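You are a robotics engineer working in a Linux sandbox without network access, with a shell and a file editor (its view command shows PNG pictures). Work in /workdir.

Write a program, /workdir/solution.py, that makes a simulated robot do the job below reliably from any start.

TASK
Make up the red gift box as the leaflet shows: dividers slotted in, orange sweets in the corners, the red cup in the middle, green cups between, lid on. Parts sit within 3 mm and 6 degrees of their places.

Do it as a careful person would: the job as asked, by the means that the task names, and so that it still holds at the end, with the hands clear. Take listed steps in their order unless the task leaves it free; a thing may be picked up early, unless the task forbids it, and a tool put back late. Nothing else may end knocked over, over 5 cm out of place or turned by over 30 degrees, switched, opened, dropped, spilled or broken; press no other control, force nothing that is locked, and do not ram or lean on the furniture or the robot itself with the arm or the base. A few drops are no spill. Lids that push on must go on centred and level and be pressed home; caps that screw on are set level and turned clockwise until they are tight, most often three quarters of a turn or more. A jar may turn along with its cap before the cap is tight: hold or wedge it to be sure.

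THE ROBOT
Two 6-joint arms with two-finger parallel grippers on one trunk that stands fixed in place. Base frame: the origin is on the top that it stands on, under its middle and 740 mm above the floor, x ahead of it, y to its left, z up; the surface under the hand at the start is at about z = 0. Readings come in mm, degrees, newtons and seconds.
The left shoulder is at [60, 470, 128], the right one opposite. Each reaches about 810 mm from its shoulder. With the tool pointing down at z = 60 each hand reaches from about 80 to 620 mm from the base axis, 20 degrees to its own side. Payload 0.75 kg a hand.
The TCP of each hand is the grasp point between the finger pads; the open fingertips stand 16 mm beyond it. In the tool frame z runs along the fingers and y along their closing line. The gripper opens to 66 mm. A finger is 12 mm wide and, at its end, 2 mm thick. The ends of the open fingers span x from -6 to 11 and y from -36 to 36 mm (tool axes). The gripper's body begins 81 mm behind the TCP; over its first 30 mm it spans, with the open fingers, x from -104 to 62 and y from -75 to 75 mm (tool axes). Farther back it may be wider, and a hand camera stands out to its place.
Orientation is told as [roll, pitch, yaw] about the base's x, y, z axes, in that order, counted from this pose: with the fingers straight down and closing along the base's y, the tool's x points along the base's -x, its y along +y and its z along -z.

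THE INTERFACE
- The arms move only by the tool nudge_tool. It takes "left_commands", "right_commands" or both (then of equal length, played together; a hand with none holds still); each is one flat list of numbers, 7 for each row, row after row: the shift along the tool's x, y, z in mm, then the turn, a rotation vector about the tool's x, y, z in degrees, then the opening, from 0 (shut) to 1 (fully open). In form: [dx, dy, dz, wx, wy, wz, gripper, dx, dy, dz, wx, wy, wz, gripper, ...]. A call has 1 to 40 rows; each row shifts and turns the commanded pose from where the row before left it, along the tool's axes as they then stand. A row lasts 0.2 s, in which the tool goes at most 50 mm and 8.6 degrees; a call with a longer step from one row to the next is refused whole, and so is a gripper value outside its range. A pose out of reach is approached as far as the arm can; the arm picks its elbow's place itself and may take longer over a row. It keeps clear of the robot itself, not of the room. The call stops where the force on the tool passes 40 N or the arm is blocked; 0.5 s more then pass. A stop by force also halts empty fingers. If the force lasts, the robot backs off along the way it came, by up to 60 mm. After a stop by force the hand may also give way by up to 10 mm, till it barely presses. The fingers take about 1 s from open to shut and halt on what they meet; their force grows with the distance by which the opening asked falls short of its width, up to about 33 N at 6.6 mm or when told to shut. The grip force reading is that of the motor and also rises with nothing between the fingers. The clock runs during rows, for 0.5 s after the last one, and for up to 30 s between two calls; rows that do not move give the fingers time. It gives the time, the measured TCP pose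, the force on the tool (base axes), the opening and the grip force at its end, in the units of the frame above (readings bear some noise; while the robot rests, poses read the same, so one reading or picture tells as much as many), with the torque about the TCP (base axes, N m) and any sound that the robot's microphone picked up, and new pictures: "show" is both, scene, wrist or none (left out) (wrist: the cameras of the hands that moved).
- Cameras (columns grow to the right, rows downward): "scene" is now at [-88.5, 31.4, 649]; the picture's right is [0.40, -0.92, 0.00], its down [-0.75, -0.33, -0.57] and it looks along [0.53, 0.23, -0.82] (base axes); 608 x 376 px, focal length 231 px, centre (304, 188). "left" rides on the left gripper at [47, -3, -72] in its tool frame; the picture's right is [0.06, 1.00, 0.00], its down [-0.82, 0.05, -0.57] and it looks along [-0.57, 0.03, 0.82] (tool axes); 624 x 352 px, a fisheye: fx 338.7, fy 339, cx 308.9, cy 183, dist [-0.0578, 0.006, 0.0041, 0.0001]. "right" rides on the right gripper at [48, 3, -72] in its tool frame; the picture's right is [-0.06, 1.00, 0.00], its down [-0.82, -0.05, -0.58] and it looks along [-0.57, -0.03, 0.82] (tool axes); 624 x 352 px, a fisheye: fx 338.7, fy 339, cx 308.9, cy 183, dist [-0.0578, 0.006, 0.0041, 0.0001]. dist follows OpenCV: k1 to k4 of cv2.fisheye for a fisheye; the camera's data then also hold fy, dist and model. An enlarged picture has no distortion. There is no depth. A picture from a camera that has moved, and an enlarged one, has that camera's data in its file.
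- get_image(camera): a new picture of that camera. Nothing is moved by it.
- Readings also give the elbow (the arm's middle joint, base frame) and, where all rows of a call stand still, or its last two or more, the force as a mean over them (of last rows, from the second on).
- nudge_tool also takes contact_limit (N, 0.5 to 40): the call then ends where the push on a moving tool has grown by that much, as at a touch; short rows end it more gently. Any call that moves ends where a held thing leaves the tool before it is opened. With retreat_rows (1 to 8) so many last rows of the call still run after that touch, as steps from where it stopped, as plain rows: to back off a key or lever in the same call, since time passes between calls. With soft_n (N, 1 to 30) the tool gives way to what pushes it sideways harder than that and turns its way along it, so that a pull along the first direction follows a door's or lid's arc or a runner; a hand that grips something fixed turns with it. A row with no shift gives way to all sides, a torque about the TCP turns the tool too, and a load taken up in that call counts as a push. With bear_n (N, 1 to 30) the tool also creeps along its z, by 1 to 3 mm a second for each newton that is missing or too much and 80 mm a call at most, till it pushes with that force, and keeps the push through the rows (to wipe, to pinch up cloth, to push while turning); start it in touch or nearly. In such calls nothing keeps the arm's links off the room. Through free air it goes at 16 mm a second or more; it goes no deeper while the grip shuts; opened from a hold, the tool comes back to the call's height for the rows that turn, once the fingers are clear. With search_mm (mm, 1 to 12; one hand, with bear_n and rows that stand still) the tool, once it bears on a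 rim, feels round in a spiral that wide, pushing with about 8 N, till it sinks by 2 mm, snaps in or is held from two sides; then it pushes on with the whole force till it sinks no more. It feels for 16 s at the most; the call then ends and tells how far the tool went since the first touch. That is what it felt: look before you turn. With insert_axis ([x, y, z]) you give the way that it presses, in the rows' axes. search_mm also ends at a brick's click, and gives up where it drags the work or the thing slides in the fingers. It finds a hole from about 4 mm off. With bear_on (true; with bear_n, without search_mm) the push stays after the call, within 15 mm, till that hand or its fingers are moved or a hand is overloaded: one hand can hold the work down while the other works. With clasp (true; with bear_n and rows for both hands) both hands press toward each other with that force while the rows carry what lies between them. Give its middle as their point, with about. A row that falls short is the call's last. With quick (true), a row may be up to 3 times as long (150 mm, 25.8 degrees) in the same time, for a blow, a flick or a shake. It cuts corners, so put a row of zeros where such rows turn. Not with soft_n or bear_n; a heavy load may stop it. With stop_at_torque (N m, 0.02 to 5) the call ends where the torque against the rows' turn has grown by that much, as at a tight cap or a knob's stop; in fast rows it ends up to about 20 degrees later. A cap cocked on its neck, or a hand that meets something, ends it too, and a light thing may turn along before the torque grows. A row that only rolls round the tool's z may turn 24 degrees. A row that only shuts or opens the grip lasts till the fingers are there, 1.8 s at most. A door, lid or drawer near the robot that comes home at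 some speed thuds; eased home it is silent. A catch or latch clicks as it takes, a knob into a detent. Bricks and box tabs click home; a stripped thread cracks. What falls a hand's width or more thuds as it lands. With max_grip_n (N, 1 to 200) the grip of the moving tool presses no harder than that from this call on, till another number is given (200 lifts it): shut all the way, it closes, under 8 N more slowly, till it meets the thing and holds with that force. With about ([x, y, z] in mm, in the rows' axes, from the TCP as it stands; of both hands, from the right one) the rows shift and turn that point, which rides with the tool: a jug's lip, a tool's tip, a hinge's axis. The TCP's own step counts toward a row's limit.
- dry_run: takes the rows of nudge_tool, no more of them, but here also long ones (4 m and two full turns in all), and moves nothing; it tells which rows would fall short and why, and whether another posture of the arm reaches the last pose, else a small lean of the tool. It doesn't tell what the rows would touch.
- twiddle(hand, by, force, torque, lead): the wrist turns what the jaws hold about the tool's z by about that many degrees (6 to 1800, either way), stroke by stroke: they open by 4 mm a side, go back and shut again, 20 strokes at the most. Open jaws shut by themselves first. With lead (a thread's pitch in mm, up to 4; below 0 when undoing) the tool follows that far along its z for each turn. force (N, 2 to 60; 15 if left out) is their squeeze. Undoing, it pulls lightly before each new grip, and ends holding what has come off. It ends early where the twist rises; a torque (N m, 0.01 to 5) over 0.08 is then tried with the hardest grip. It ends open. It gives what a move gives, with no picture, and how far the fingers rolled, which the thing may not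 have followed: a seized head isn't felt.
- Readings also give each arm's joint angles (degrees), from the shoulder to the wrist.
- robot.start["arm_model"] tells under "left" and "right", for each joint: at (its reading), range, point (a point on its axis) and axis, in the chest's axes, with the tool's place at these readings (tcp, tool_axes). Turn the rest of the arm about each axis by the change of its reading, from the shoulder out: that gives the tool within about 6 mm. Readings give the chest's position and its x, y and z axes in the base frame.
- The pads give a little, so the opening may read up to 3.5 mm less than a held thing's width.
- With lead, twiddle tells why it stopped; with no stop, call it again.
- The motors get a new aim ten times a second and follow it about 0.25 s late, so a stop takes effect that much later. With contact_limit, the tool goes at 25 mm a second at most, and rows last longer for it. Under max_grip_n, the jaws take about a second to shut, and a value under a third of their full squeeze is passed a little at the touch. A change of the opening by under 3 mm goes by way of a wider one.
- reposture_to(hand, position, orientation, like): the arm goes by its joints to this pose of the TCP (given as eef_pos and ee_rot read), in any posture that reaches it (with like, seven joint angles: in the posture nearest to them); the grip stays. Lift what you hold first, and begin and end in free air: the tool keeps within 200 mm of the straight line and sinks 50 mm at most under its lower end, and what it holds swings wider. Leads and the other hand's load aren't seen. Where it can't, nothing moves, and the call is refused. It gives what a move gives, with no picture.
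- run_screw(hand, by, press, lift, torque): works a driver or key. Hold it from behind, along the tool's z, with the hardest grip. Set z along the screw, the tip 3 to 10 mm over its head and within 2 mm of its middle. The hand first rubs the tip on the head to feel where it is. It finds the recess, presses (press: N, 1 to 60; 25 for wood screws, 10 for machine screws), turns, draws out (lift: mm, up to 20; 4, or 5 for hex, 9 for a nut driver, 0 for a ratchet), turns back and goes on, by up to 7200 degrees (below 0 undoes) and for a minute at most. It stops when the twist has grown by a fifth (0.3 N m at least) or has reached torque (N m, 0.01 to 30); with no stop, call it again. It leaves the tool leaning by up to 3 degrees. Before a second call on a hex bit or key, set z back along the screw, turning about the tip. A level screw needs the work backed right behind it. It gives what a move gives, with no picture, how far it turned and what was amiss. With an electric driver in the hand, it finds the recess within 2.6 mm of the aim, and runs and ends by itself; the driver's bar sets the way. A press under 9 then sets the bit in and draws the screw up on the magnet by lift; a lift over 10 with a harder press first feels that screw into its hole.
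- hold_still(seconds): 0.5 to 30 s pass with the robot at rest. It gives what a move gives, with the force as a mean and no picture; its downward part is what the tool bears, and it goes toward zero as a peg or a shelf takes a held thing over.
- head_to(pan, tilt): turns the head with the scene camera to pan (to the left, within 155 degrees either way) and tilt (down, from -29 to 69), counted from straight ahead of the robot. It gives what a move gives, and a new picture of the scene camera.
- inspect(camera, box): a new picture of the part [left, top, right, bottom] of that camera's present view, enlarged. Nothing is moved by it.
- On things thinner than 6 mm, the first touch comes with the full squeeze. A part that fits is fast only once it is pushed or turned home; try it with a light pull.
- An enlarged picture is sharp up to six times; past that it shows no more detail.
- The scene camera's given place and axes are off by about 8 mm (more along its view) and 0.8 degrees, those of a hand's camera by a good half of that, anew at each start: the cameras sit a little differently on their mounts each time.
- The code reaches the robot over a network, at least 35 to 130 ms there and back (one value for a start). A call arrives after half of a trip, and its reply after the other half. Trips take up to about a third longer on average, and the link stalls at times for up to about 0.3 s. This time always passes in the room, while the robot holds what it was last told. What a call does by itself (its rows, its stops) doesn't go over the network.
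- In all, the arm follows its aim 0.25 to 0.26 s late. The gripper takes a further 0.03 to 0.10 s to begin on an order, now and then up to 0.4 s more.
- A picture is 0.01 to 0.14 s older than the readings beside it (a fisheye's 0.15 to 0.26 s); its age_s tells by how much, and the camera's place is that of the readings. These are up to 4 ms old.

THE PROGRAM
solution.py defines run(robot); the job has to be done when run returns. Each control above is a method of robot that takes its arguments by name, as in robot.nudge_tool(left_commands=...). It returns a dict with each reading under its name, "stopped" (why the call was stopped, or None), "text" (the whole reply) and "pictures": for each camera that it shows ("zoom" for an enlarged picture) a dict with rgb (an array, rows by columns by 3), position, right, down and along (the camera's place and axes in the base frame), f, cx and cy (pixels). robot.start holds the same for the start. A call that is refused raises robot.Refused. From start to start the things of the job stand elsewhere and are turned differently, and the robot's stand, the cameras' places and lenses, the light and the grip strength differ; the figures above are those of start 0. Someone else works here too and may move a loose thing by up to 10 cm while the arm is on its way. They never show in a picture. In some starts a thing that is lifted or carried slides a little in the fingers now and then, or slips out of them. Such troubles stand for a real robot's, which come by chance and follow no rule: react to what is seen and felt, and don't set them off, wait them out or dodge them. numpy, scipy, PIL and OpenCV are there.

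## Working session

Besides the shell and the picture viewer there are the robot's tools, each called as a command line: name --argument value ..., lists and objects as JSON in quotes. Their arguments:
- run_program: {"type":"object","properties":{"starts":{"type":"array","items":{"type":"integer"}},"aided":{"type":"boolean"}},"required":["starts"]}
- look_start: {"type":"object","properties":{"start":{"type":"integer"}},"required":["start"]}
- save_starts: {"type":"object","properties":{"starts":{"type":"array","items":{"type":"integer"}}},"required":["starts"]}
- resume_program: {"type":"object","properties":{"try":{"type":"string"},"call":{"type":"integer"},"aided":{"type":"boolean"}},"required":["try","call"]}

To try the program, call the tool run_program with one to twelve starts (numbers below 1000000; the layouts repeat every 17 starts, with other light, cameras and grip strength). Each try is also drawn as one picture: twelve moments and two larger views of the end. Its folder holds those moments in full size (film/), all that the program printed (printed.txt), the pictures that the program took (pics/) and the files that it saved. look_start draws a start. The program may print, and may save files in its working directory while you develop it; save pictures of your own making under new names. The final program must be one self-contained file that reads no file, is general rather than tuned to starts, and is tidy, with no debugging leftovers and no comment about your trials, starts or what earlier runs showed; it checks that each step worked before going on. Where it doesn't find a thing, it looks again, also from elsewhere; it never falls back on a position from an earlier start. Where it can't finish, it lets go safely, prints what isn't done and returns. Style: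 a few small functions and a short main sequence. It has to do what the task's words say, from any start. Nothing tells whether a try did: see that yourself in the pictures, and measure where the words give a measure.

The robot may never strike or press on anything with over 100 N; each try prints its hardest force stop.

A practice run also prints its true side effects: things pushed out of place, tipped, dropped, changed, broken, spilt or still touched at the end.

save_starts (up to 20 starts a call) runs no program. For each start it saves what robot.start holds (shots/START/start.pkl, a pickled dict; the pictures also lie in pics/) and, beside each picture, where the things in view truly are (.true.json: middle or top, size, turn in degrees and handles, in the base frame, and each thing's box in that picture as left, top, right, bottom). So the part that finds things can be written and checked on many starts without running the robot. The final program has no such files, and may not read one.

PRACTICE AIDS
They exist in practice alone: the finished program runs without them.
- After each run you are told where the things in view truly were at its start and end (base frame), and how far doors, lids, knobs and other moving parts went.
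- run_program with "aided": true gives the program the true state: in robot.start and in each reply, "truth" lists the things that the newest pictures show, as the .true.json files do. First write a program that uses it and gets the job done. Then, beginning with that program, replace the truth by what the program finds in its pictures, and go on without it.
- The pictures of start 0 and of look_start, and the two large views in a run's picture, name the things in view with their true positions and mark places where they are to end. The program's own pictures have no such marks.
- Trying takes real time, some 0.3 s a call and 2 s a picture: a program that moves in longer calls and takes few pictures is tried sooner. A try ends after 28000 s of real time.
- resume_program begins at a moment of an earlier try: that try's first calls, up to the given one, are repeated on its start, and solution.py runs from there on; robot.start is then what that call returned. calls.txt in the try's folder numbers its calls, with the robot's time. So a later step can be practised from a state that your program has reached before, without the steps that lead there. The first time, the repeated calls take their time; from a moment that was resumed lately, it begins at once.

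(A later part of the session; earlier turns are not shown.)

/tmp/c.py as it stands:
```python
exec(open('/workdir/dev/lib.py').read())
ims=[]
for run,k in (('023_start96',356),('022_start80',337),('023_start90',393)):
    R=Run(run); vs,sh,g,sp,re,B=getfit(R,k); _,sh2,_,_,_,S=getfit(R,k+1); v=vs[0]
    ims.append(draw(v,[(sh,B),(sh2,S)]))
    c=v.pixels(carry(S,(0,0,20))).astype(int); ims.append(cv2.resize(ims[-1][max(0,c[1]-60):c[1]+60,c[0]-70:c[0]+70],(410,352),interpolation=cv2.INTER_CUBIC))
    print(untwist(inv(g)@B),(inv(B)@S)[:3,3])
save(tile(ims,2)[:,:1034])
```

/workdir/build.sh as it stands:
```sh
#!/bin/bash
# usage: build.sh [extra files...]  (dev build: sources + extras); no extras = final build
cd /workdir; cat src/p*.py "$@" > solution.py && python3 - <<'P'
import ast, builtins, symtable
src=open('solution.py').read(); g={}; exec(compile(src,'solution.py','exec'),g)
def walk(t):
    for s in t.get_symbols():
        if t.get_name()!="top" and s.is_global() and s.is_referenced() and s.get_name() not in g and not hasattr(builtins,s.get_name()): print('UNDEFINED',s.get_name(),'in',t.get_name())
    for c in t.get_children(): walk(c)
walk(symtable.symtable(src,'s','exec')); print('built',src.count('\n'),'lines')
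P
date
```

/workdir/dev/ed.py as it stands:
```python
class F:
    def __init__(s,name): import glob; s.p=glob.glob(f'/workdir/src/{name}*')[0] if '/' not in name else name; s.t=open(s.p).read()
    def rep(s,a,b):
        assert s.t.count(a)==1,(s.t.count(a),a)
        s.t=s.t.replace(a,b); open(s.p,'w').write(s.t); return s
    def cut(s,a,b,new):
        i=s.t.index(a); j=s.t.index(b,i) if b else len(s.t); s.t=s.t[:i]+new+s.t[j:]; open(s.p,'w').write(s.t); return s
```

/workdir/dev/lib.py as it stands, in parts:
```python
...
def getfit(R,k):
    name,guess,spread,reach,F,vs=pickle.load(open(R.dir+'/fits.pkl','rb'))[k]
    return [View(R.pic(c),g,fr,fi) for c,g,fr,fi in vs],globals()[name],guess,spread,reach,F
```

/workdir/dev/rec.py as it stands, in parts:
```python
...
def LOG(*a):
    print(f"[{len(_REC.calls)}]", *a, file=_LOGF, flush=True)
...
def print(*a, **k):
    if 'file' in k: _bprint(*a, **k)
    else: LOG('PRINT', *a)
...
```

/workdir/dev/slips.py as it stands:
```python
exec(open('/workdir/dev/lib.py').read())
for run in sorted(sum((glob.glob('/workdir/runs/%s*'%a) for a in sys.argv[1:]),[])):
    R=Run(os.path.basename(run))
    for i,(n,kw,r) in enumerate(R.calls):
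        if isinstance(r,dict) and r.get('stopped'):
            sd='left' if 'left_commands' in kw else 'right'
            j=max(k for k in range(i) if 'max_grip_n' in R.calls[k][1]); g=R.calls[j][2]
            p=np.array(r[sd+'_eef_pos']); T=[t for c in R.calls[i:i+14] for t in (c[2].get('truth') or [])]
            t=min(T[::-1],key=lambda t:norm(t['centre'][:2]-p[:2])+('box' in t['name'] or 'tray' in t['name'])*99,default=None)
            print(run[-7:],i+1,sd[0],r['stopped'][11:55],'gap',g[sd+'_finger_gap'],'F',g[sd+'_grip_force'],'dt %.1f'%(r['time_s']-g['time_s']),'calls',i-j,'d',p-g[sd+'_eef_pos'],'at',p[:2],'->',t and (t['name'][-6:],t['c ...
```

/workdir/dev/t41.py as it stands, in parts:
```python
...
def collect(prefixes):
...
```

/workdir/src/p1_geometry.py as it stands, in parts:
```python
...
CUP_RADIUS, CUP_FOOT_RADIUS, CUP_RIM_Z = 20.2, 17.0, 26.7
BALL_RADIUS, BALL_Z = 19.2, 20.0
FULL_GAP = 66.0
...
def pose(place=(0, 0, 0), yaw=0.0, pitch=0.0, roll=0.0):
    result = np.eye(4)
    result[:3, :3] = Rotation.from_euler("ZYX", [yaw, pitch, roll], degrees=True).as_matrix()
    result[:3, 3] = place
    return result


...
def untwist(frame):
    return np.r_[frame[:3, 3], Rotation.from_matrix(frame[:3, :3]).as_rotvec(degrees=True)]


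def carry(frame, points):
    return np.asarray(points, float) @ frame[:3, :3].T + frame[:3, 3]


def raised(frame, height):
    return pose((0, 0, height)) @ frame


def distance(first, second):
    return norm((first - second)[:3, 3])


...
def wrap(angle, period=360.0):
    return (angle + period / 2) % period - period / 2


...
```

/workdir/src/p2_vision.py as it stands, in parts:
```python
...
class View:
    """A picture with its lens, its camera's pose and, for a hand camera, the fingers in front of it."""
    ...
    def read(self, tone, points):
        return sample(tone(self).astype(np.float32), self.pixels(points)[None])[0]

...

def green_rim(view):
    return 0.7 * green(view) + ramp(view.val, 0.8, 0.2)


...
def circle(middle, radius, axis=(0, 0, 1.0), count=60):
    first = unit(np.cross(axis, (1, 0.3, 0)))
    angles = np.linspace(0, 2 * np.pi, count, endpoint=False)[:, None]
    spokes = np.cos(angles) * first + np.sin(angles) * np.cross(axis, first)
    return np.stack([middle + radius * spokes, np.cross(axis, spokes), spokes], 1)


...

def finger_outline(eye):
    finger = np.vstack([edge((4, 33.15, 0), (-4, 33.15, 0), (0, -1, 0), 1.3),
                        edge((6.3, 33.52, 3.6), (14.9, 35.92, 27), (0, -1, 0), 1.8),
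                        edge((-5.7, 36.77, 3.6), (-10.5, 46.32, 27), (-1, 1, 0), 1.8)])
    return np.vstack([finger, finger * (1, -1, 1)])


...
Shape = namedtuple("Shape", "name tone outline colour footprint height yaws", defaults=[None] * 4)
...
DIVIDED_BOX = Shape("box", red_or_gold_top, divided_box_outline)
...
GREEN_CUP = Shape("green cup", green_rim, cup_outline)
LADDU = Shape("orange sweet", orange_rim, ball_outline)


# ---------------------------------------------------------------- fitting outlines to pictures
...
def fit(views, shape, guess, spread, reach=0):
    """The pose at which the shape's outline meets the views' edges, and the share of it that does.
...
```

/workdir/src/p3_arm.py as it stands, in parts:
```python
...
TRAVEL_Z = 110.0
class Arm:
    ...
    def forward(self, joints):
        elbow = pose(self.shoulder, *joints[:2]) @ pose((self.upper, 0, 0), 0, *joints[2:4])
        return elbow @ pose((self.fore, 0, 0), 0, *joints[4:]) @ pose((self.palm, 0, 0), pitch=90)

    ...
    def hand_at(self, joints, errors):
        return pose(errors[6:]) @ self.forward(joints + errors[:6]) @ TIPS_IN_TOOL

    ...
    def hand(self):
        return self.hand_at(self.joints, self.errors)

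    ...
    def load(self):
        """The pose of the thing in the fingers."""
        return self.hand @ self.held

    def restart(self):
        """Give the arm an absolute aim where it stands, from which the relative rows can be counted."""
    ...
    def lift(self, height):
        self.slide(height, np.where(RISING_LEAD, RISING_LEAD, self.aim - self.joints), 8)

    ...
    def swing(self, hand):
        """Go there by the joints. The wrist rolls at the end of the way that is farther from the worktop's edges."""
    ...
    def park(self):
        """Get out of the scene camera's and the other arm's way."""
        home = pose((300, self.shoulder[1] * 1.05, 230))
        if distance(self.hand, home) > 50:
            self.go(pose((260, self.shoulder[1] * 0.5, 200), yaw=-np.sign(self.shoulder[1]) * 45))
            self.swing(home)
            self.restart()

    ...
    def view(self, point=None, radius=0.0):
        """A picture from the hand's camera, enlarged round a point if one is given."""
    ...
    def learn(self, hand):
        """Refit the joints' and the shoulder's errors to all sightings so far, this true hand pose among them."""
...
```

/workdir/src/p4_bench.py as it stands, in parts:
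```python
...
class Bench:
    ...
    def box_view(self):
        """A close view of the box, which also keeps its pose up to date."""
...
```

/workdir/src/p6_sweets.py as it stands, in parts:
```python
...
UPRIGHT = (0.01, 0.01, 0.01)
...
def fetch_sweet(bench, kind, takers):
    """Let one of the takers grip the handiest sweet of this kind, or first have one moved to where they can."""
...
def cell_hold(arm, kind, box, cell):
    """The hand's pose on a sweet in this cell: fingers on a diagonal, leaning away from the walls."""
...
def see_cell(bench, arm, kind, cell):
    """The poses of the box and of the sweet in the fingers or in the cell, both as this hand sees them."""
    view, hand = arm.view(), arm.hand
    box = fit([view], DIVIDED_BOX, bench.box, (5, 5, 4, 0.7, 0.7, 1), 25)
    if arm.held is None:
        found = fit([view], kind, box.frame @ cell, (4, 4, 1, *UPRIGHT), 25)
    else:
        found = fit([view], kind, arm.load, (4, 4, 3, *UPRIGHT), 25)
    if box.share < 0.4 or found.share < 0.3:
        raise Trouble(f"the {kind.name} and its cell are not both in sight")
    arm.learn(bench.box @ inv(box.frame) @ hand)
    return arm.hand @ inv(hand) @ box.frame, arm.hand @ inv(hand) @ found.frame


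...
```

run_program --starts '[88,105,128,131,132,102,118,145]' --aided true

```text
start 88: the program ran to its end; ended at 816 s after 633 calls; force stops 0; side effects: none; picture: runs/024_start88/film.png
truly, at the start (base frame, mm): red gift box middle [325.0, -8.0, 26.0], turned -89.0 degrees; gold divider middle [211.0, 236.0, 22.0], turned -94.0 degrees; gold divider middle [247.0, 233.0, 22.0], turned -94.0 degrees; gold divider middle [283.0, 231.0, 22.0], turned -94.0 degrees; gold divider middle [319.0, 228.0, 22.0], turned -94.0 degrees; orange laddu middle [119.0, -24.0, 19.0], turned -166.0 degrees; orange laddu middle [285.0, -201.0, 23.0], turned 38.0 degrees; orange laddu middle [122.0, -208.0, 19.0], turned 150.0 degrees; orange laddu middle [150.0, -109.0, 19.0], turned 94.0 degrees; cup of fried rings middle [79.0, -310.0, 16.0], turned 37.0 degrees; cup of fried rings middle [281.0, -283.0, 20.0], turned -30.0 degrees; cup of fried rings middle [383.0, -175.0, 20.0], turned 11.0 degrees; cup of fried rings middle [383.0, -248.0, 20.0], turned 58.0 degrees; cup of fried coils middle [467.0, -400.0, 16.0], turned 130.0 degrees; window lid middle [519.0, 205.0, 17.0], turned -91.0 degrees; square steel tray middle [310.0, -247.0, 6.0], turned -91.0 degrees
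truly, at the end (base frame, mm): red gift box middle [326.0, -9.0, 26.0], turned -88.0 degrees; gold divider middle [355.0, -9.0, 20.0], turned -88.0 degrees; gold divider middle [296.0, -11.0, 20.0], turned -88.0 degrees; gold divider middle [324.0, 20.0, 20.0], turned 2.0 degrees; gold divider middle [326.0, -39.0, 20.0], turned 1.0 degrees; orange laddu middle [270.0, -70.0, 25.0], turned -147.0 degrees; orange laddu middle [383.0, 51.0, 25.0], turned -140.0 degrees; orange laddu middle [266.0, 48.0, 25.0], turned 78.0 degrees; orange laddu middle [386.0, -67.0, 25.0], turned 157.0 degrees; cup of fried rings middle [266.0, -12.0, 22.0], turned -44.0 degrees; cup of fried rings middle [323.0, 49.0, 22.0], turned -147.0 degrees; cup of fried rings middle [386.0, -8.0, 22.0], turned 133.0 degrees; cup of fried rings middle [328.0, -69.0, 22.0], turned -14.0 degrees; cup of fried coils middle [325.0, -9.0, 22.0], turned 147.0 degrees; window lid middle [326.0, -10.0, 63.0], turned -88.0 degrees; brass barrel middle [335.0, -465.0, 57.0], turned -90.0 degrees

start 105: the program ran to its end; ended at 754 s after 578 calls; force stops 0; side effects: none; picture: runs/024_start105/film.png
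truly, at the start (base frame, mm): red gift box middle [325.0, -8.0, 26.0], turned -89.0 degrees; gold divider middle [211.0, 236.0, 22.0], turned -94.0 degrees; gold divider middle [247.0, 233.0, 22.0], turned -94.0 degrees; gold divider middle [283.0, 231.0, 22.0], turned -94.0 degrees; gold divider middle [319.0, 228.0, 22.0], turned -94.0 degrees; orange laddu middle [119.0, -24.0, 19.0], turned -166.0 degrees; orange laddu middle [285.0, -201.0, 23.0], turned 38.0 degrees; orange laddu middle [122.0, -208.0, 19.0], turned 150.0 degrees; orange laddu middle [150.0, -109.0, 19.0], turned 94.0 degrees; cup of fried rings middle [79.0, -310.0, 16.0], turned 37.0 degrees; cup of fried rings middle [281.0, -283.0, 20.0], turned -30.0 degrees; cup of fried rings middle [383.0, -175.0, 20.0], turned 11.0 degrees; cup of fried rings middle [383.0, -248.0, 20.0], turned 58.0 degrees; cup of fried coils middle [467.0, -400.0, 16.0], turned 130.0 degrees; window lid middle [519.0, 205.0, 17.0], turned -91.0 degrees; brass barrel middle [335.0, -465.0, 57.0], turned -90.0 degrees
truly, at the end (base frame, mm): red gift box middle [325.0, -9.0, 26.0], turned -89.0 degrees; gold divider middle [354.0, -9.0, 20.0], turned -89.0 degrees; gold divider middle [295.0, -10.0, 20.0], turned -89.0 degrees; gold divider middle [325.0, -39.0, 20.0], turned 1.0 degrees; gold divider middle [323.0, 20.0, 20.0], turned 1.0 degrees; orange laddu middle [268.0, -71.0, 25.0], turned -159.0 degrees; orange laddu middle [380.0, 51.0, 25.0], turned -134.0 degrees; orange laddu middle [265.0, 47.0, 25.0], turned 78.0 degrees; orange laddu middle [386.0, -67.0, 25.0], turned 156.0 degrees; cup of fried rings middle [266.0, -12.0, 22.0], turned -50.0 degrees; cup of fried rings middle [324.0, 50.0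, 22.0], turned -147.0 degrees; cup of fried rings middle [384.0, -8.0, 22.0], turned 133.0 degrees; cup of fried rings middle [327.0, -69.0, 22.0], turned -14.0 degrees; cup of fried coils middle [325.0, -10.0, 22.0], turned 147.0 degrees; window lid middle [325.0, -10.0, 63.0], turned -88.0 degrees; brass barrel middle [335.0, -465.0, 57.0], turned -90.0 degrees

start 128: the program ran to its end; ended at 791 s after 592 calls; force stops 0; side effects: none; picture: runs/024_start128/film.png
truly, at the start (base frame, mm): 
truly, at the end (base frame, mm): red gift box middle [262.0, 6.0, 26.0], turned -95.0 degrees; gold divider middle [291.0, 4.0, 20.0], turned -95.0 degrees; gold divider middle [232.0, 10.0, 20.0], turned -95.0 degrees; gold divider middle [264.0, 36.0, 20.0], turned -5.0 degrees; gold divider middle [259.0, -23.0, 20.0], turned -5.0 degrees; orange laddu middle [325.0, 58.0, 25.0], turned -156.0 degrees; orange laddu middle [199.0, -48.0, 25.0], turned 2.0 degrees; orange laddu middle [210.0, 71.0, 25.0], turned 87.0 degrees; orange laddu middle [314.0, -58.0, 25.0], turned 108.0 degrees; cup of fried rings middle [321.0, 1.0, 22.0], turned -20.0 degrees; cup of fried rings middle [267.0, 64.0, 22.0], turned -179.0 degrees; cup of fried rings middle [203.0, 10.0, 22.0], turned -40.0 degrees; cup of fried rings middle [257.0, -54.0, 22.0], turned -38.0 degrees; cup of fried coils middle [263.0, 5.0, 22.0], turned 104.0 degrees; window lid middle [262.0, 6.0, 63.0], turned -95.0 degrees; brass barrel middle [335.0, -465.0, 57.0], turned -90.0 degrees

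start 131: the program ran to its end; ended at 818 s after 649 calls; force stops 0; side effects: none; picture: runs/024_start131/film.png
truly, at the start (base frame, mm): 
truly, at the end (base frame, mm): red gift box middle [317.0, 10.0, 26.0], turned 94.0 degrees; gold divider middle [346.0, 12.0, 20.0], turned -86.0 degrees; gold divider middle [287.0, 8.0, 20.0], turned -86.0 degrees; gold divider middle [315.0, 40.0, 20.0], turned 4.0 degrees; gold divider middle [319.0, -20.0, 20.0], turned 4.0 degrees; orange laddu middle [379.0, -45.0, 25.0], turned -61.0 degrees; orange laddu middle [255.0, 66.0, 25.0], turned 36.0 degrees; orange laddu middle [262.0, -53.0, 25.0], turned -55.0 degrees; orange laddu middle [372.0, 73.0, 25.0], turned 49.0 degrees; cup of fried rings middle [321.0, -50.0, 22.0], turned 51.0 degrees; cup of fried rings middle [377.0, 13.0, 22.0], turned -91.0 degrees; cup of fried rings middle [259.0, 6.0, 22.0], turned 144.0 degrees; cup of fried rings middle [313.0, 70.0, 22.0], turned 176.0 degrees; cup of fried coils middle [317.0, 9.0, 22.0], turned -115.0 degrees; window lid middle [317.0, 10.0, 63.0], turned -86.0 degrees; brass barrel middle [335.0, -465.0, 57.0], turned -90.0 degrees

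start 132: the program ran to its end; ended at 740 s after 566 calls; force stops 0; side effects: none; picture: runs/024_start132/film.png
truly, at the start (base frame, mm): 
truly, at the end (base frame, mm): red gift box middle [341.0, 3.0, 26.0], turned -83.0 degrees; gold divider middle [371.0, 7.0, 20.0], turned -82.0 degrees; gold divider middle [312.0, -1.0, 20.0], turned -82.0 degrees; gold divider middle [345.0, -26.0, 20.0], turned 7.0 degrees; gold divider middle [337.0, 32.0, 20.0], turned 7.0 degrees; orange laddu middle [407.0, -46.0, 25.0], turned -37.0 degrees; orange laddu middle [390.0, 70.0, 25.0], turned -100.0 degrees; orange laddu middle [292.0, -63.0, 25.0], turned 147.0 degrees; orange laddu middle [276.0, 52.0, 25.0], turned 78.0 degrees; cup of fried rings middle [349.0, -54.0, 22.0], turned 41.0 degrees; cup of fried rings middle [284.0, -5.0, 22.0], turned -58.0 degrees; cup of fried rings middle [399.0, 11.0, 22.0], turned 102.0 degrees; cup of fried rings middle [334.0, 61.0, 22.0], turned -159.0 degrees; cup of fried coils middle [341.0, 3.0, 22.0], turned 39.0 degrees; window lid middle [342.0, 3.0, 63.0], turned -82.0 degrees; brass barrel middle [335.0, -465.0, 57.0], turned -90.0 degrees

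start 102: the program ran to its end; ended at 896 s after 644 calls; force stops 0; side effects: none; picture: runs/024_start102/film.png
truly, at the start (base frame, mm): red gift box middle [322.0, 109.0, 26.0], turned -93.0 degrees; gold divider middle [237.0, 340.0, 22.0], turned -88.0 degrees; gold divider middle [273.0, 341.0, 22.0], turned -88.0 degrees; gold divider middle [309.0, 343.0, 22.0], turned -88.0 degrees; gold divider middle [345.0, 344.0, 22.0], turned -88.0 degrees; orange laddu middle [272.0, -95.0, 23.0], turned -43.0 degrees; orange laddu middle [189.0, -241.0, 19.0], turned 164.0 degrees; orange laddu middle [271.0, -209.0, 23.0], turned -175.0 degrees; orange laddu middle [399.0, -49.0, 23.0], turned -144.0 degrees; cup of fried rings middle [82.0, 102.0, 16.0], turned -165.0 degrees; cup of fried rings middle [344.0, -207.0, 20.0], turned -34.0 degrees; cup of fried rings middle [413.0, -121.0, 20.0], turned 33.0 degrees; cup of fried rings middle [188.0, -117.0, 16.0], turned 165.0 degrees; cup of fried coils middle [417.0, -206.0, 20.0], turned 107.0 degrees; window lid middle [490.0, 328.0, 17.0], turned -89.0 degrees; square steel tray middle [342.0, -134.0, 6.0], turned -89.0 degrees
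truly, at the end (base frame, mm): red gift box middle [321.0, 109.0, 26.0], turned -93.0 degrees; gold divider middle [351.0, 107.0, 20.0], turned -93.0 degrees; gold divider middle [292.0, 111.0, 20.0], turned -93.0 degrees; gold divider middle [323.0, 139.0, 20.0], turned -3.0 degrees; gold divider middle [320.0, 80.0, 20.0], turned -3.0 degrees; orange laddu middle [382.0, 164.0, 25.0], turned 120.0 degrees; orange laddu middle [266.0, 171.0, 25.0], turned 176.0 degrees; orange laddu middle [260.0, 53.0, 25.0], turned -62.0 degrees; orange laddu middle [376.0, 47.0, 25.0], turned -119.0 degrees; cup of fried rings middle [324.0, 168.0, 22.0], turned 157.0 degrees; cup of fried rings middle [317.0, 51.0, 22.0], turned 22.0 degrees; cup of fried rings middle [263.0, 112.0, 22.0], turned -145.0 degrees; cup of fried rings middle [380.0, 105.0, 22.0], turned -35.0 degrees; cup of fried coils middle [321.0, 108.0, 22.0], turned 148.0 degrees; window lid middle [322.0, 108.0, 63.0], turned -93.0 degrees; red handwheel middle [380.0, 486.0, 38.0], turned -180.0 degrees

start 118: the program ran to its end; ended at 806 s after 586 calls; force stops 0; side effects: none; picture: runs/024_start118/film.png
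truly, at the start (base frame, mm): red gift box middle [255.0, -5.0, 26.0], turned -90.0 degrees; gold divider middle [67.0, 227.0, 22.0], turned -104.0 degrees; gold divider middle [101.0, 218.0, 22.0], turned -104.0 degrees; gold divider middle [136.0, 209.0, 22.0], turned -104.0 degrees; gold divider middle [171.0, 200.0, 22.0], turned -104.0 degrees; orange laddu middle [400.0, 13.0, 19.0], turned -174.0 degrees; orange laddu middle [67.0, -307.0, 19.0], turned 108.0 degrees; orange laddu middle [227.0, -172.0, 23.0], turned 161.0 degrees; orange laddu middle [80.0, -167.0, 19.0], turned -149.0 degrees; cup of fried rings middle [81.0, 66.0, 16.0], turned -153.0 degrees; cup of fried rings middle [263.0, -310.0, 20.0], turned -35.0 degrees; cup of fried rings middle [316.0, -151.0, 20.0], turned 72.0 degrees; cup of fried rings middle [300.0, -243.0, 20.0], turned 168.0 degrees; cup of fried coils middle [373.0, -411.0, 16.0], turned 105.0 degrees; window lid middle [436.0, 217.0, 17.0], turned -93.0 degrees; brass barrel middle [285.0, -465.0, 57.0], turned -90.0 degrees
truly, at the end (base frame, mm): red gift box middle [255.0, -2.0, 26.0], turned -92.0 degrees; gold divider middle [226.0, -1.0, 20.0], turned -92.0 degrees; gold divider middle [284.0, -3.0, 20.0], turned -92.0 degrees; gold divider middle [254.0, -31.0, 20.0], turned -2.0 degrees; gold divider middle [256.0, 28.0, 20.0], turned -2.0 degrees; orange laddu middle [193.0, -60.0, 25.0], turned 43.0 degrees; orange laddu middle [199.0, 58.0, 25.0], turned 18.0 degrees; orange laddu middle [315.0, 53.0, 25.0], turned -59.0 degrees; orange laddu middle [311.0, -62.0, 25.0], turned -45.0 degrees; cup of fried rings middle [257.0, 58.0, 22.0], turned 176.0 degrees; cup of fried rings middle [254.0,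 -61.0, 22.0], turned -82.0 degrees; cup of fried rings middle [196.0, 0.0, 22.0], turned 175.0 degrees; cup of fried rings middle [314.0, -4.0, 22.0], turned -134.0 degrees; cup of fried coils middle [254.0, -1.0, 22.0], turned 148.0 degrees; window lid middle [255.0, -2.0, 63.0], turned -92.0 degrees; brass barrel middle [285.0, -465.0, 57.0], turned -90.0 degrees

start 145: the program ran to its end; ended at 739 s after 558 calls; force stops 0; side effects: none; picture: runs/024_start145/film.png
truly, at the start (base frame, mm): 
truly, at the end (base frame, mm):
```

```bash
cd /workdir; python3 dev/score.py 024; python3 dev/t34.py 024;  python3 dev/t41.py 024 | cut -c1-70
```

```text
024_start102 OK  div 0.7 coi 1.0 rin 1.3 lad 1.3 lid 1.5 644
024_start105 OK  div 1.6 coi 1.0 rin 2.0 lad 3.0 lid 1.1 578
024_start118 OK  div 0.5 coi 1.4 rin 1.1 lad 2.2 lid 0.5 586
     [453] orange sweet: the orange sweet is not where it was seen
024_start128 OK  div 1.6 coi 1.4 rin 1.2 lad 2.0 lid 0.5 592
     [281] red cup: stopped in row 7 (right hand): the held thing left the tool
024_start131 OK  div 0.6 coi 1.0 rin 1.6 lad 1.6 lid 0.5 649
     [512] orange sweet: stopped in row 3 (right hand): the held thing left the tool
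024_start132 OK  div 0.8 coi 0.0 rin 1.8 lad 2.7 lid 1.1 566
     [409] orange sweet: the orange sweet is not where it was seen
024_start145 FAIL div 0.8 coi 1.0 rin 1.4 lad 1.6 lid 9.5 558
024_start88 OK  div 1.2 coi 1.0 rin 1.5 lad 1.5 lid 1.1 633
start102  R0.8/nan G0.2/0.2 G0.8/1.1 G1.1/1.2 G1.1/0.9 L1.2/1.0 L2.1/2.7>0.6/0.8 L0.5/0.8 L2.1/1.5>0.8/1.0
start105  R0.7/nan G0.4/0.0 G0.5/0.0 G1.2/1.4 G1.2/1.0 L0.8/3.0 L1.6/1.0 L1.1/2.0 L1.7/1.4>1.5/2.2
start118  R0.9/1.0 G0.7/0.0 G0.5/0.0 G0.9/0.0 G1.0/0.0 L1.6/2.0 L0.7/1.4 L1.2/1.0 L1.5/1.5
start128  R1.0/nan G0.8/1.2 G1.3/1.2 G1.7/1.2 G1.7/nan L1.7/1.4>1.3/1.9 L0.7/1.6 L1.7/2.0 L1.0/1.0
start131  R0.8/1.4 G0.9/0.2 G1.4/1.1 G0.8/1.1 G1.0/1.4 L1.0/0.3 L0.6/1.0 L1.5/1.6 L0.7/0.3
start132  R0.3/0.0 G0.1/0.6 G0.7/2.0 G1.0/0.6 G1.7/1.9 L1.3/1.4 L1.4/1.6 L1.6/2.5 L1.6/nan
start145  R0.8/1.0 G1.1/1.2 G1.6/1.2 G0.4/0.3 G1.2/1.4 L0.3/1.1 L1.2/1.0 L0.3/0.4 L1.6/1.6
start88  R0.3/0.0 G1.6/2.0 G1.7/1.4 G0.8/1.0 G1.8/2.2>1.7/2.0>1.4/nan L0.8/1.0 L0.7/1.5 L1.2/1.4 L1.8/1.3>2.6/2.0>1.8/0.9
[0.9 1.7 1.7 1.1 1.9 2.1 0.5 1.  1.2 6.3 6.9 7.2]
[1.2 1.8 2.2 1.4 2.1 2.8 0.8 1.3 1.8 5.7 6.2 6.3]
024_start105 340 LADDU 1.0 1.0 [-0.58  0.57] [-2.39  0.16] [-2.46  0.3
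024_start118 340 LADDU 1.0 1.0 [-0.07 -1.63] [-1.52 -1.93] [-0.95 -2.1
RED_CUP 7 h-t [-0.05  0.16] [0.29 0.39] s-t [0.27 0.88] [3.86 1.98] h-
GREEN_CUP 28 h-t [-0.08  0.14] [0.39 0.56] s-t [2.57 0.88] [4.34 3.01]
LADDU 28 h-t [0.22 0.16] [0.56 0.51] s-t [-0.47 -0.4 ] [1.82 1.93] h-s
```

```bash
cd /workdir && tail -4 runs/024_start145/log.txt | cut -c1-120; sed -i "s/for run,k in .*/for run,k in (('024_start105',340),('024_start118',340)):/" /tmp/c.py && python3 /tmp/c.py; grep -A1 "fit#340" runs/024_start105/log.txt
```

```text
[545]   fit#379 lid 0.80 [-0.1 -0.1 0.3 0.1 -0.1 0.0] at [253.8 1.7 55.9] true 262 7 71 y-95 t0
[554]   fit#380 lid 0.96 [-0.1 0.2 0.7 0.1 0.0 0.1] at [254.1 1.8 46.7] 
[554] STEP hands
[558] real 1020 cpu 47
[-0.7 -0.2  0.6  0.2  0.2 -0.1] [58.4 59.6  5.3]
[-0.1  0.2  0.3 -0.2  0.3 -0.2] [58.9 57.4  5.7]
[435]   fit#340 box 0.89 [-0.7 -0.2 0.6 0.2 0.2 -0.1] at [322.9 -1.0 0.6] true 325 -9 26 y-89 t0
[435]   fit#341 orange sweet 1.00 [-0.6 0.6 -0.7 -0.0 -0.0 -0.0] at [379.5 60.3 6.0] true 380 51 25 y-134 t0
```

View /workdir/dev/a.png

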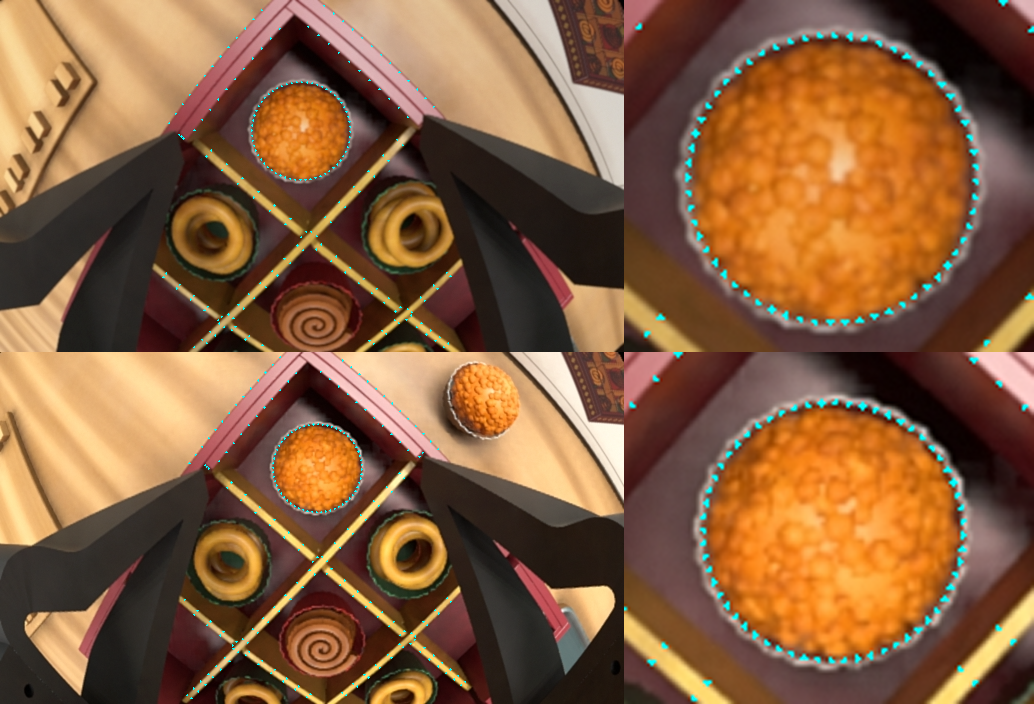

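```bash
cd /workdir && cat > dev/t43.py <<'E'
__name__='x'; exec(open('/workdir/dev/t41.py').read()); np.set_printoptions(precision=2)
if not os.path.exists('/tmp/lad.pkl'):
    D=[]
    for R,k,kind,cell,off,to,hy,_,_ in collect(['020','022','023','024']):
        if kind=='LADDU':
            vs,sh,g,sp,re_,B=getfit(R,k); D.append((vs,fit(vs,DIVIDED_BOX,g,sp,re_).frame@pose((59*cell[0],59*cell[1],6)),to,hy))
    pickle.dump([(v[0].__dict__,*r) for v,*r in D],open('/tmp/lad.pkl','wb'))
D=pickle.load(open('/tmp/lad.pkl','rb'))
pale=lambda v:4*v.val*(1-v.sat)
def ring(r,z,signs): return lambda eye:np.vstack([circle((0,0,z),r+0.45*s)*np.array([1,1,s])[:,None] for s in signs])
V={'ball':LADDU,'both':Shape('',pale,ring(20.5,19,(1,-1))),'out':Shape('',pale,ring(20.5,19,(1,))),'in':Shape('',pale,ring(20.5,19,(-1,))),'inD':Shape('',lambda v:-pale(v),ring(19.6,19,(1,)))}
A={}
for d,C,to,hy in D:
    v=View.__new__(View); v.__dict__=d; g=fit([v],LADDU,C,(4,4,1,*UPRIGHT),25).frame
    for n,S in V.items():
        f=fit([v],S,g,(2,2,3,*UPRIGHT)); o=(inv(C)@f.frame)[:3,3]; A.setdefault(n,[]).append([*(pose(yaw=-hy)[:2,:2]@(o[:2]-to)),o[2],f.share,*(o[:2]-to)])
for k,v in A.items(): v=np.array(v); print(k,len(v),v.mean(0),v.std(0),np.sort(norm(v[:,:2],axis=1))[-4:])
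E
python3 dev/t43.py
```

```text
ball 124 [-0.4   0.11 -0.42  0.97  0.23  0.03] [0.42 0.51 0.64 0.03 0.56 0.49] [1.48 1.67 1.76 1.86]
both 124 [-0.19  0.09 -2.29  0.82  0.08  0.01] [0.36 0.5  0.53 0.1  0.46 0.45] [1.13 1.28 1.3  1.47]
out 124 [-0.28  0.11 -0.71  0.87  0.06  0.  ] [0.35 0.5  0.69 0.09 0.5  0.46] [1.16 1.43 1.45 1.49]
in 124 [-0.06  0.08 -3.93  0.89  0.14 -0.  ] [0.38 0.51 0.65 0.11 0.44 0.45] [1.21 1.21 1.22 1.43]
inD 124 [-0.06  0.08 -3.93  0.89  0.14 -0.  ] [0.38 0.51 0.65 0.11 0.44 0.45] [1.21 1.21 1.22 1.42]
```

```bash
cd /workdir && cat > /tmp/e8.py <<'E'
exec(open('/workdir/dev/ed.py').read())
F('p1').rep("BALL_RADIUS, BALL_Z = 19.2, 20.0","BALL_RADIUS, BALL_Z, FOIL_RADIUS, FOIL_Z = 19.2, 20.0, 20.05, 15.0")
f=F('p2')
f.rep('''def green_rim(view):''','''def not_silver(view):
    return 4 - 4 * view.val * (1 - view.sat)


def green_rim(view):''')
f.rep('''def finger_outline(eye):''','''def foil_outline(eye):
    return circle((0, 0, FOIL_Z), FOIL_RADIUS)


def finger_outline(eye):''')
f.rep('''LADDU = Shape("orange sweet", orange_rim, ball_outline)
''','''LADDU = Shape("orange sweet", orange_rim, ball_outline)
LADDU_CASE = Shape("orange sweet", not_silver, foil_outline)
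''')
F('p6').rep('''    arm.learn(bench.box @ inv(box.frame) @ hand)
''','''    if arm.held is None and kind is LADDU:
        found = fit([view], LADDU_CASE, found.frame, (1, 1, 1, *UPRIGHT))
    arm.learn(bench.box @ inv(box.frame) @ hand)
''')
E
python3 /tmp/e8.py; ./build.sh dev/rec.py; for r in 022 023 024; do python3 dev/slips.py $r | cut -c1-200; done
```

```text
built 1312 lines
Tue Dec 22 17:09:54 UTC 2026
start72 439 r row 1 (right hand): the held thing left the  gap 56.0 F 0.0 dt 7.5 calls 5 d [ -2.6  -0.8 -34.2] at [ 235.7 -105. ] -> (' laddu', [233.0, -139.0, 23.0], 0)
start72 565 l row 10 (left hand): the held thing left the  gap 17.2 F 33.1 dt 2.4 calls 1 d [ 1.2 -0.7 60.1] at [514.4 284.9] -> ('ow lid', [511.0, 290.0, 17.0], 0)
start77 551 r row 9 (right hand): the held thing left the  gap 35.6 F 7.9 dt 5.0 calls 2 d [-43.3 183.3  80.4] at [ 411.4 -237.2] -> (' laddu', [391.0, -247.0, 23.0], 0)
start88 312 r row 4 (right hand): the force on the tool pa gap 55.6 F 0.1 dt 6.9 calls 5 d [  5.3   3.  -30.9] at [ 426.7 -468.7] -> (' coils', [430.0, -479.0, 16.0], 0)
start88 337 r row 4 (right hand): the force on the tool pa gap 55.4 F 0.1 dt 11.3 calls 8 d [ -1.1   0.1 -36.1] at [ 425.2 -471.1] -> (' coils', [430.0, -479.0, 16.0], 0)
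start88 361 r row 4 (right hand): the force on the tool pa gap 55.7 F 0.2 dt 10.0 calls 7 d [  1.   -1.5 -35.7] at [ 426.8 -470.6] -> (' coils', [430.0, -479.0, 16.0], 0)
start88 389 r row 1 (right hand): the force on the tool pa gap 55.8 F 0.1 dt 14.5 calls 11 d [ -0.7  -2.6 -35.5] at [ 425.1 -473.5] -> (' coils', [430.0, -479.0, 16.0], 0)
start88 414 r row 4 (right hand): the force on the tool pa gap 55.6 F 0.0 dt 11.3 calls 8 d [ -0.7  -2.2 -35.9] at [ 425.3 -472.2] -> (' coils', [430.0, -479.0, 16.0], 0)
start88 456 r row 4 (right hand): the force on the tool pa gap 55.9 F 0.1 dt 8.3 calls 6 d [  3.2   3.  -32.6] at [ 427.8 -468.4] -> (' coils', [433.0, -479.0, 16.0], 0)
start90 448 r row 4 (right hand): the held thing left the  gap 39.9 F 8.1 dt 1.3 calls 1 d [ 1.8  3.4 17.9] at [ 120.7 -335.5] -> (' rings', [110.0, -353.0, 16.0], 0)
start91 450 r row 7 (right hand): the held thing left the  gap 40.1 F 11.1 dt 4.7 calls 2 d [  0.2 168.   85.1] at [376.7 -62.9] -> ('ivider', [345.0, -30.0, 20.0], 180)
start93 580 r row 10 (right hand): the held thing left the gap 35.8 F 9.1 dt 5.7 calls 2 d [ 58.2 207.6  85.9] at [173.4 -53.9] -> (' laddu', [135.0, -112.0, 19.0], 0)
start95 523 r row 1 (right hand): the held thing left the  gap 56.0 F 0.1 dt 4.8 calls 3 d [  0.2  -1.3 -36. ] at [ 320.7 -162.9] -> (' laddu', [314.0, -189.0, 23.0], 0)
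tart128 280 r row 7 (right hand): the held thing left the  gap 40.7 F 8.2 dt 4.8 calls 2 d [  1.5 168.8 102.3] at [ 384.6 -137.9] -> None
tart131 511 r row 3 (right hand): the held thing left the  gap 39.7 F 8.9 dt 1.1 calls 1 d [0.6 0.9 7.9] at [ 230.6 -151.8] -> (' laddu', [222.0, -173.0, 23.0], 0)
```

```bash
cd /workdir && for a in 023_start91:436:466 024_start128:266:296 022_start77:537:566 023_start93:566:596; do IFS=: read r x y <<<$a; echo $r; awk -F'[][]' -v x=$x -v y=$y '$2>=x && $2<=y' runs/$r/log.txt | grep -v "settle\|box" | cut -c1-130; done; cat dev/track.py
```

```text
023_start91
[441]   sweets o471,-415 g315,-316 g384,-241 o46,-258 o311,-243 o94,-52 g78,-136
[444]   fit#424 green cup 1.00 [2.2 -0.5 1.4 -0.0 0.0 0.0] at [386.7 -241.7 3.2] true 386 -237 20 y59 t0
[448]     grip right 40.1
[451] PRINT green cup: stopped in row 7 (right hand): the held thing left the tool; the commanded pose is now the measured one
[462]   sweets o471,-415 g315,-316 o46,-258 g397,-154 o311,-243 o94,-52 g77,-136
[465]   fit#437 green cup 0.98 [2.6 -0.3 1.0 0.0 -0.0 0.0] at [400.5 -154.5 2.9] true 398 -151 20 y76 t0
024_start128
[269]   sweets o460,-431 g69,-292 g445,-152 g323,-318 r397,-318 g390,-230 o249,-170 o312,-200 o117,-106
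[272]   fit#269 red cup 1.00 [-6.0 1.7 2.7 0.0 0.0 0.0] at [391.3 -316.8 4.9] 
[278]     grip right 40.7
[281] PRINT red cup: stopped in row 7 (right hand): the held thing left the tool; the commanded pose is now the measured one
[292]   sweets o460,-431 g69,-292 g445,-152 g323,-318 o249,-170 o312,-200 o118,-106 g390,-230 r395,-281
[295]   fit#283 red cup 0.98 [-5.0 1.4 3.8 -0.0 0.0 0.0] at [390.9 -280.4 5.9] 
022_start77
[541]   sweets o465,-400
[544]   fit#362 orange sweet 0.90 [3.7 -4.2 0.1 0.0 0.0 0.0] at [469.0 -405.1 1.8] true 453 -426 19 y67 t0
[549]     grip right 35.6
[552] PRINT orange sweet: stopped in row 9 (right hand): the held thing left the tool; the commanded pose is now the measured one
[563]   sweets o405,-224
[566]   fit#366 orange sweet 0.95 [0.1 1.2 -1.1 -0.0 0.0 -0.0] at [405.4 -223.4 0.8] true 391 -247 23 y58 t0
023_start93
[569]   sweets o105,-268
[572]   fit#397 orange sweet 1.00 [2.5 -2.0 -1.9 0.0 0.0 -0.0] at [107.6 -270.8 -0.1] true 113 -268 19 y-63 t0
[578]     grip right 35.8
[580] NOTE nudge_tool ['heard: thud']
[581] PRINT orange sweet: stopped in row 10 (right hand): the held thing left the tool; the commanded pose is now the measured one
[592]   sweets o126,-113
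[595]   fit#404 orange sweet 0.97 [0.8 -0.0 -2.1 0.0 0.0 -0.0] at [127.6 -113.7 -0.3] true 135 -112 19 y-68 t0
# track.py RUN a b name x y : truth of one thing through calls a..b
exec(open('/workdir/dev/lib.py').read())
R=Run(sys.argv[1]); p=np.array([float(x) for x in sys.argv[5:7]])
for c in range(int(sys.argv[2]),int(sys.argv[3])+1):
    n,kw,r=R.calls[c-1]; sd='left' if 'left_commands' in kw else 'right'
    t=min((t for t in r.get('truth') or [] if sys.argv[4] in t['name']),key=lambda t:norm(t['centre'][:2]-p),default=None)
    if t: p=np.array(t['centre'][:2])
    print(c,n[:5],len(kw.get(sd+'_commands',[]))//7,kw.get('max_grip_n',''),r.get(sd+'_eef_pos'),r.get(sd+'_finger_gap'),r.get(sd+'_grip_force'),t and (t['centre'],t['yaw'],t['tilt']))
```

```bash
cd /workdir && cat > dev/x_drop.py <<'E'

_rng = np.random.default_rng()
def drop_on_way(bench, arm, hand):
    """practice only: open the fingers at a random row of the swing that lies over the box"""
    play = arm.play
    def cut(path, **k):
        over = [i for i, j in enumerate(path) if abs((inv(bench.box) @ arm.hand_at(j, arm.errors))[:2, 3]).max() < 110 and distance(arm.hand_at(j, arm.errors), arm.hand_at(path[-1], arm.errors)) > 8]
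        i = _rng.choice(over) if over else len(path) - 2
        tools = [arm.forward(j) for j in [arm.aim, *path[:i + 3]]]
        rows = [[*untwist(inv(a) @ b), 0 if n < i else 1] for n, (a, b) in enumerate(zip(tools, tools[1:]))]
        arm.readings.update(arm.robot.nudge_tool(**{arm.side + "_commands": np.ravel(rows[:40]).tolist()})); arm.held = None; arm.opening = FULL_GAP; arm.restart(); play([arm.aim] * 2)
    arm.lift(TRAVEL_Z - arm.hand[2, 3]); arm.play = cut
    try: arm.swing(raised(hand, max(0, TRAVEL_Z - hand[2, 3])))
    finally: del arm.play
def log_box(bench):
    T = bench.robot.get_image(camera='scene').get('truth') or []
    for tb in [t for t in T if t['name'] == 'red gift box']:
        B = inv(pose((*tb['centre'][:2], 0), wrap(tb['yaw'], 90)))
        LOG('INBOX', *['%s(%d,%d,%d t%d)' % (t['name'].split()[-1][0], *carry(B, t['centre']), t['tilt']) for t in T if ('laddu' in t['name'] or 'cup of' in t['name']) and abs(carry(B, t['centre'])[:2]).max() < 140])
E
cat > dev/x_drop1.py <<'E'

def put_sweet(bench, kind, cell):
    bench.park(); bench.box_view()
    takers = [arm for arm in bench.arms if cell_hold(arm, kind, bench.box, cell) is not None]
    for _ in range(3):
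        for arm in takers:
            if arm.held is not None:
                drop_on_way(bench, arm, raised(bench.box @ cell @ cell_hold(arm, kind, bench.box, cell), 58)); bench.park(); bench.box_view(); return log_box(bench)
        fetch_sweet(bench, kind, takers)
def put_lid(bench): pass
E
./build.sh dev/x_drop.py dev/x_drop1.py dev/rec.py
```

```text
built 1341 lines
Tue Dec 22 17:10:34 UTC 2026
```

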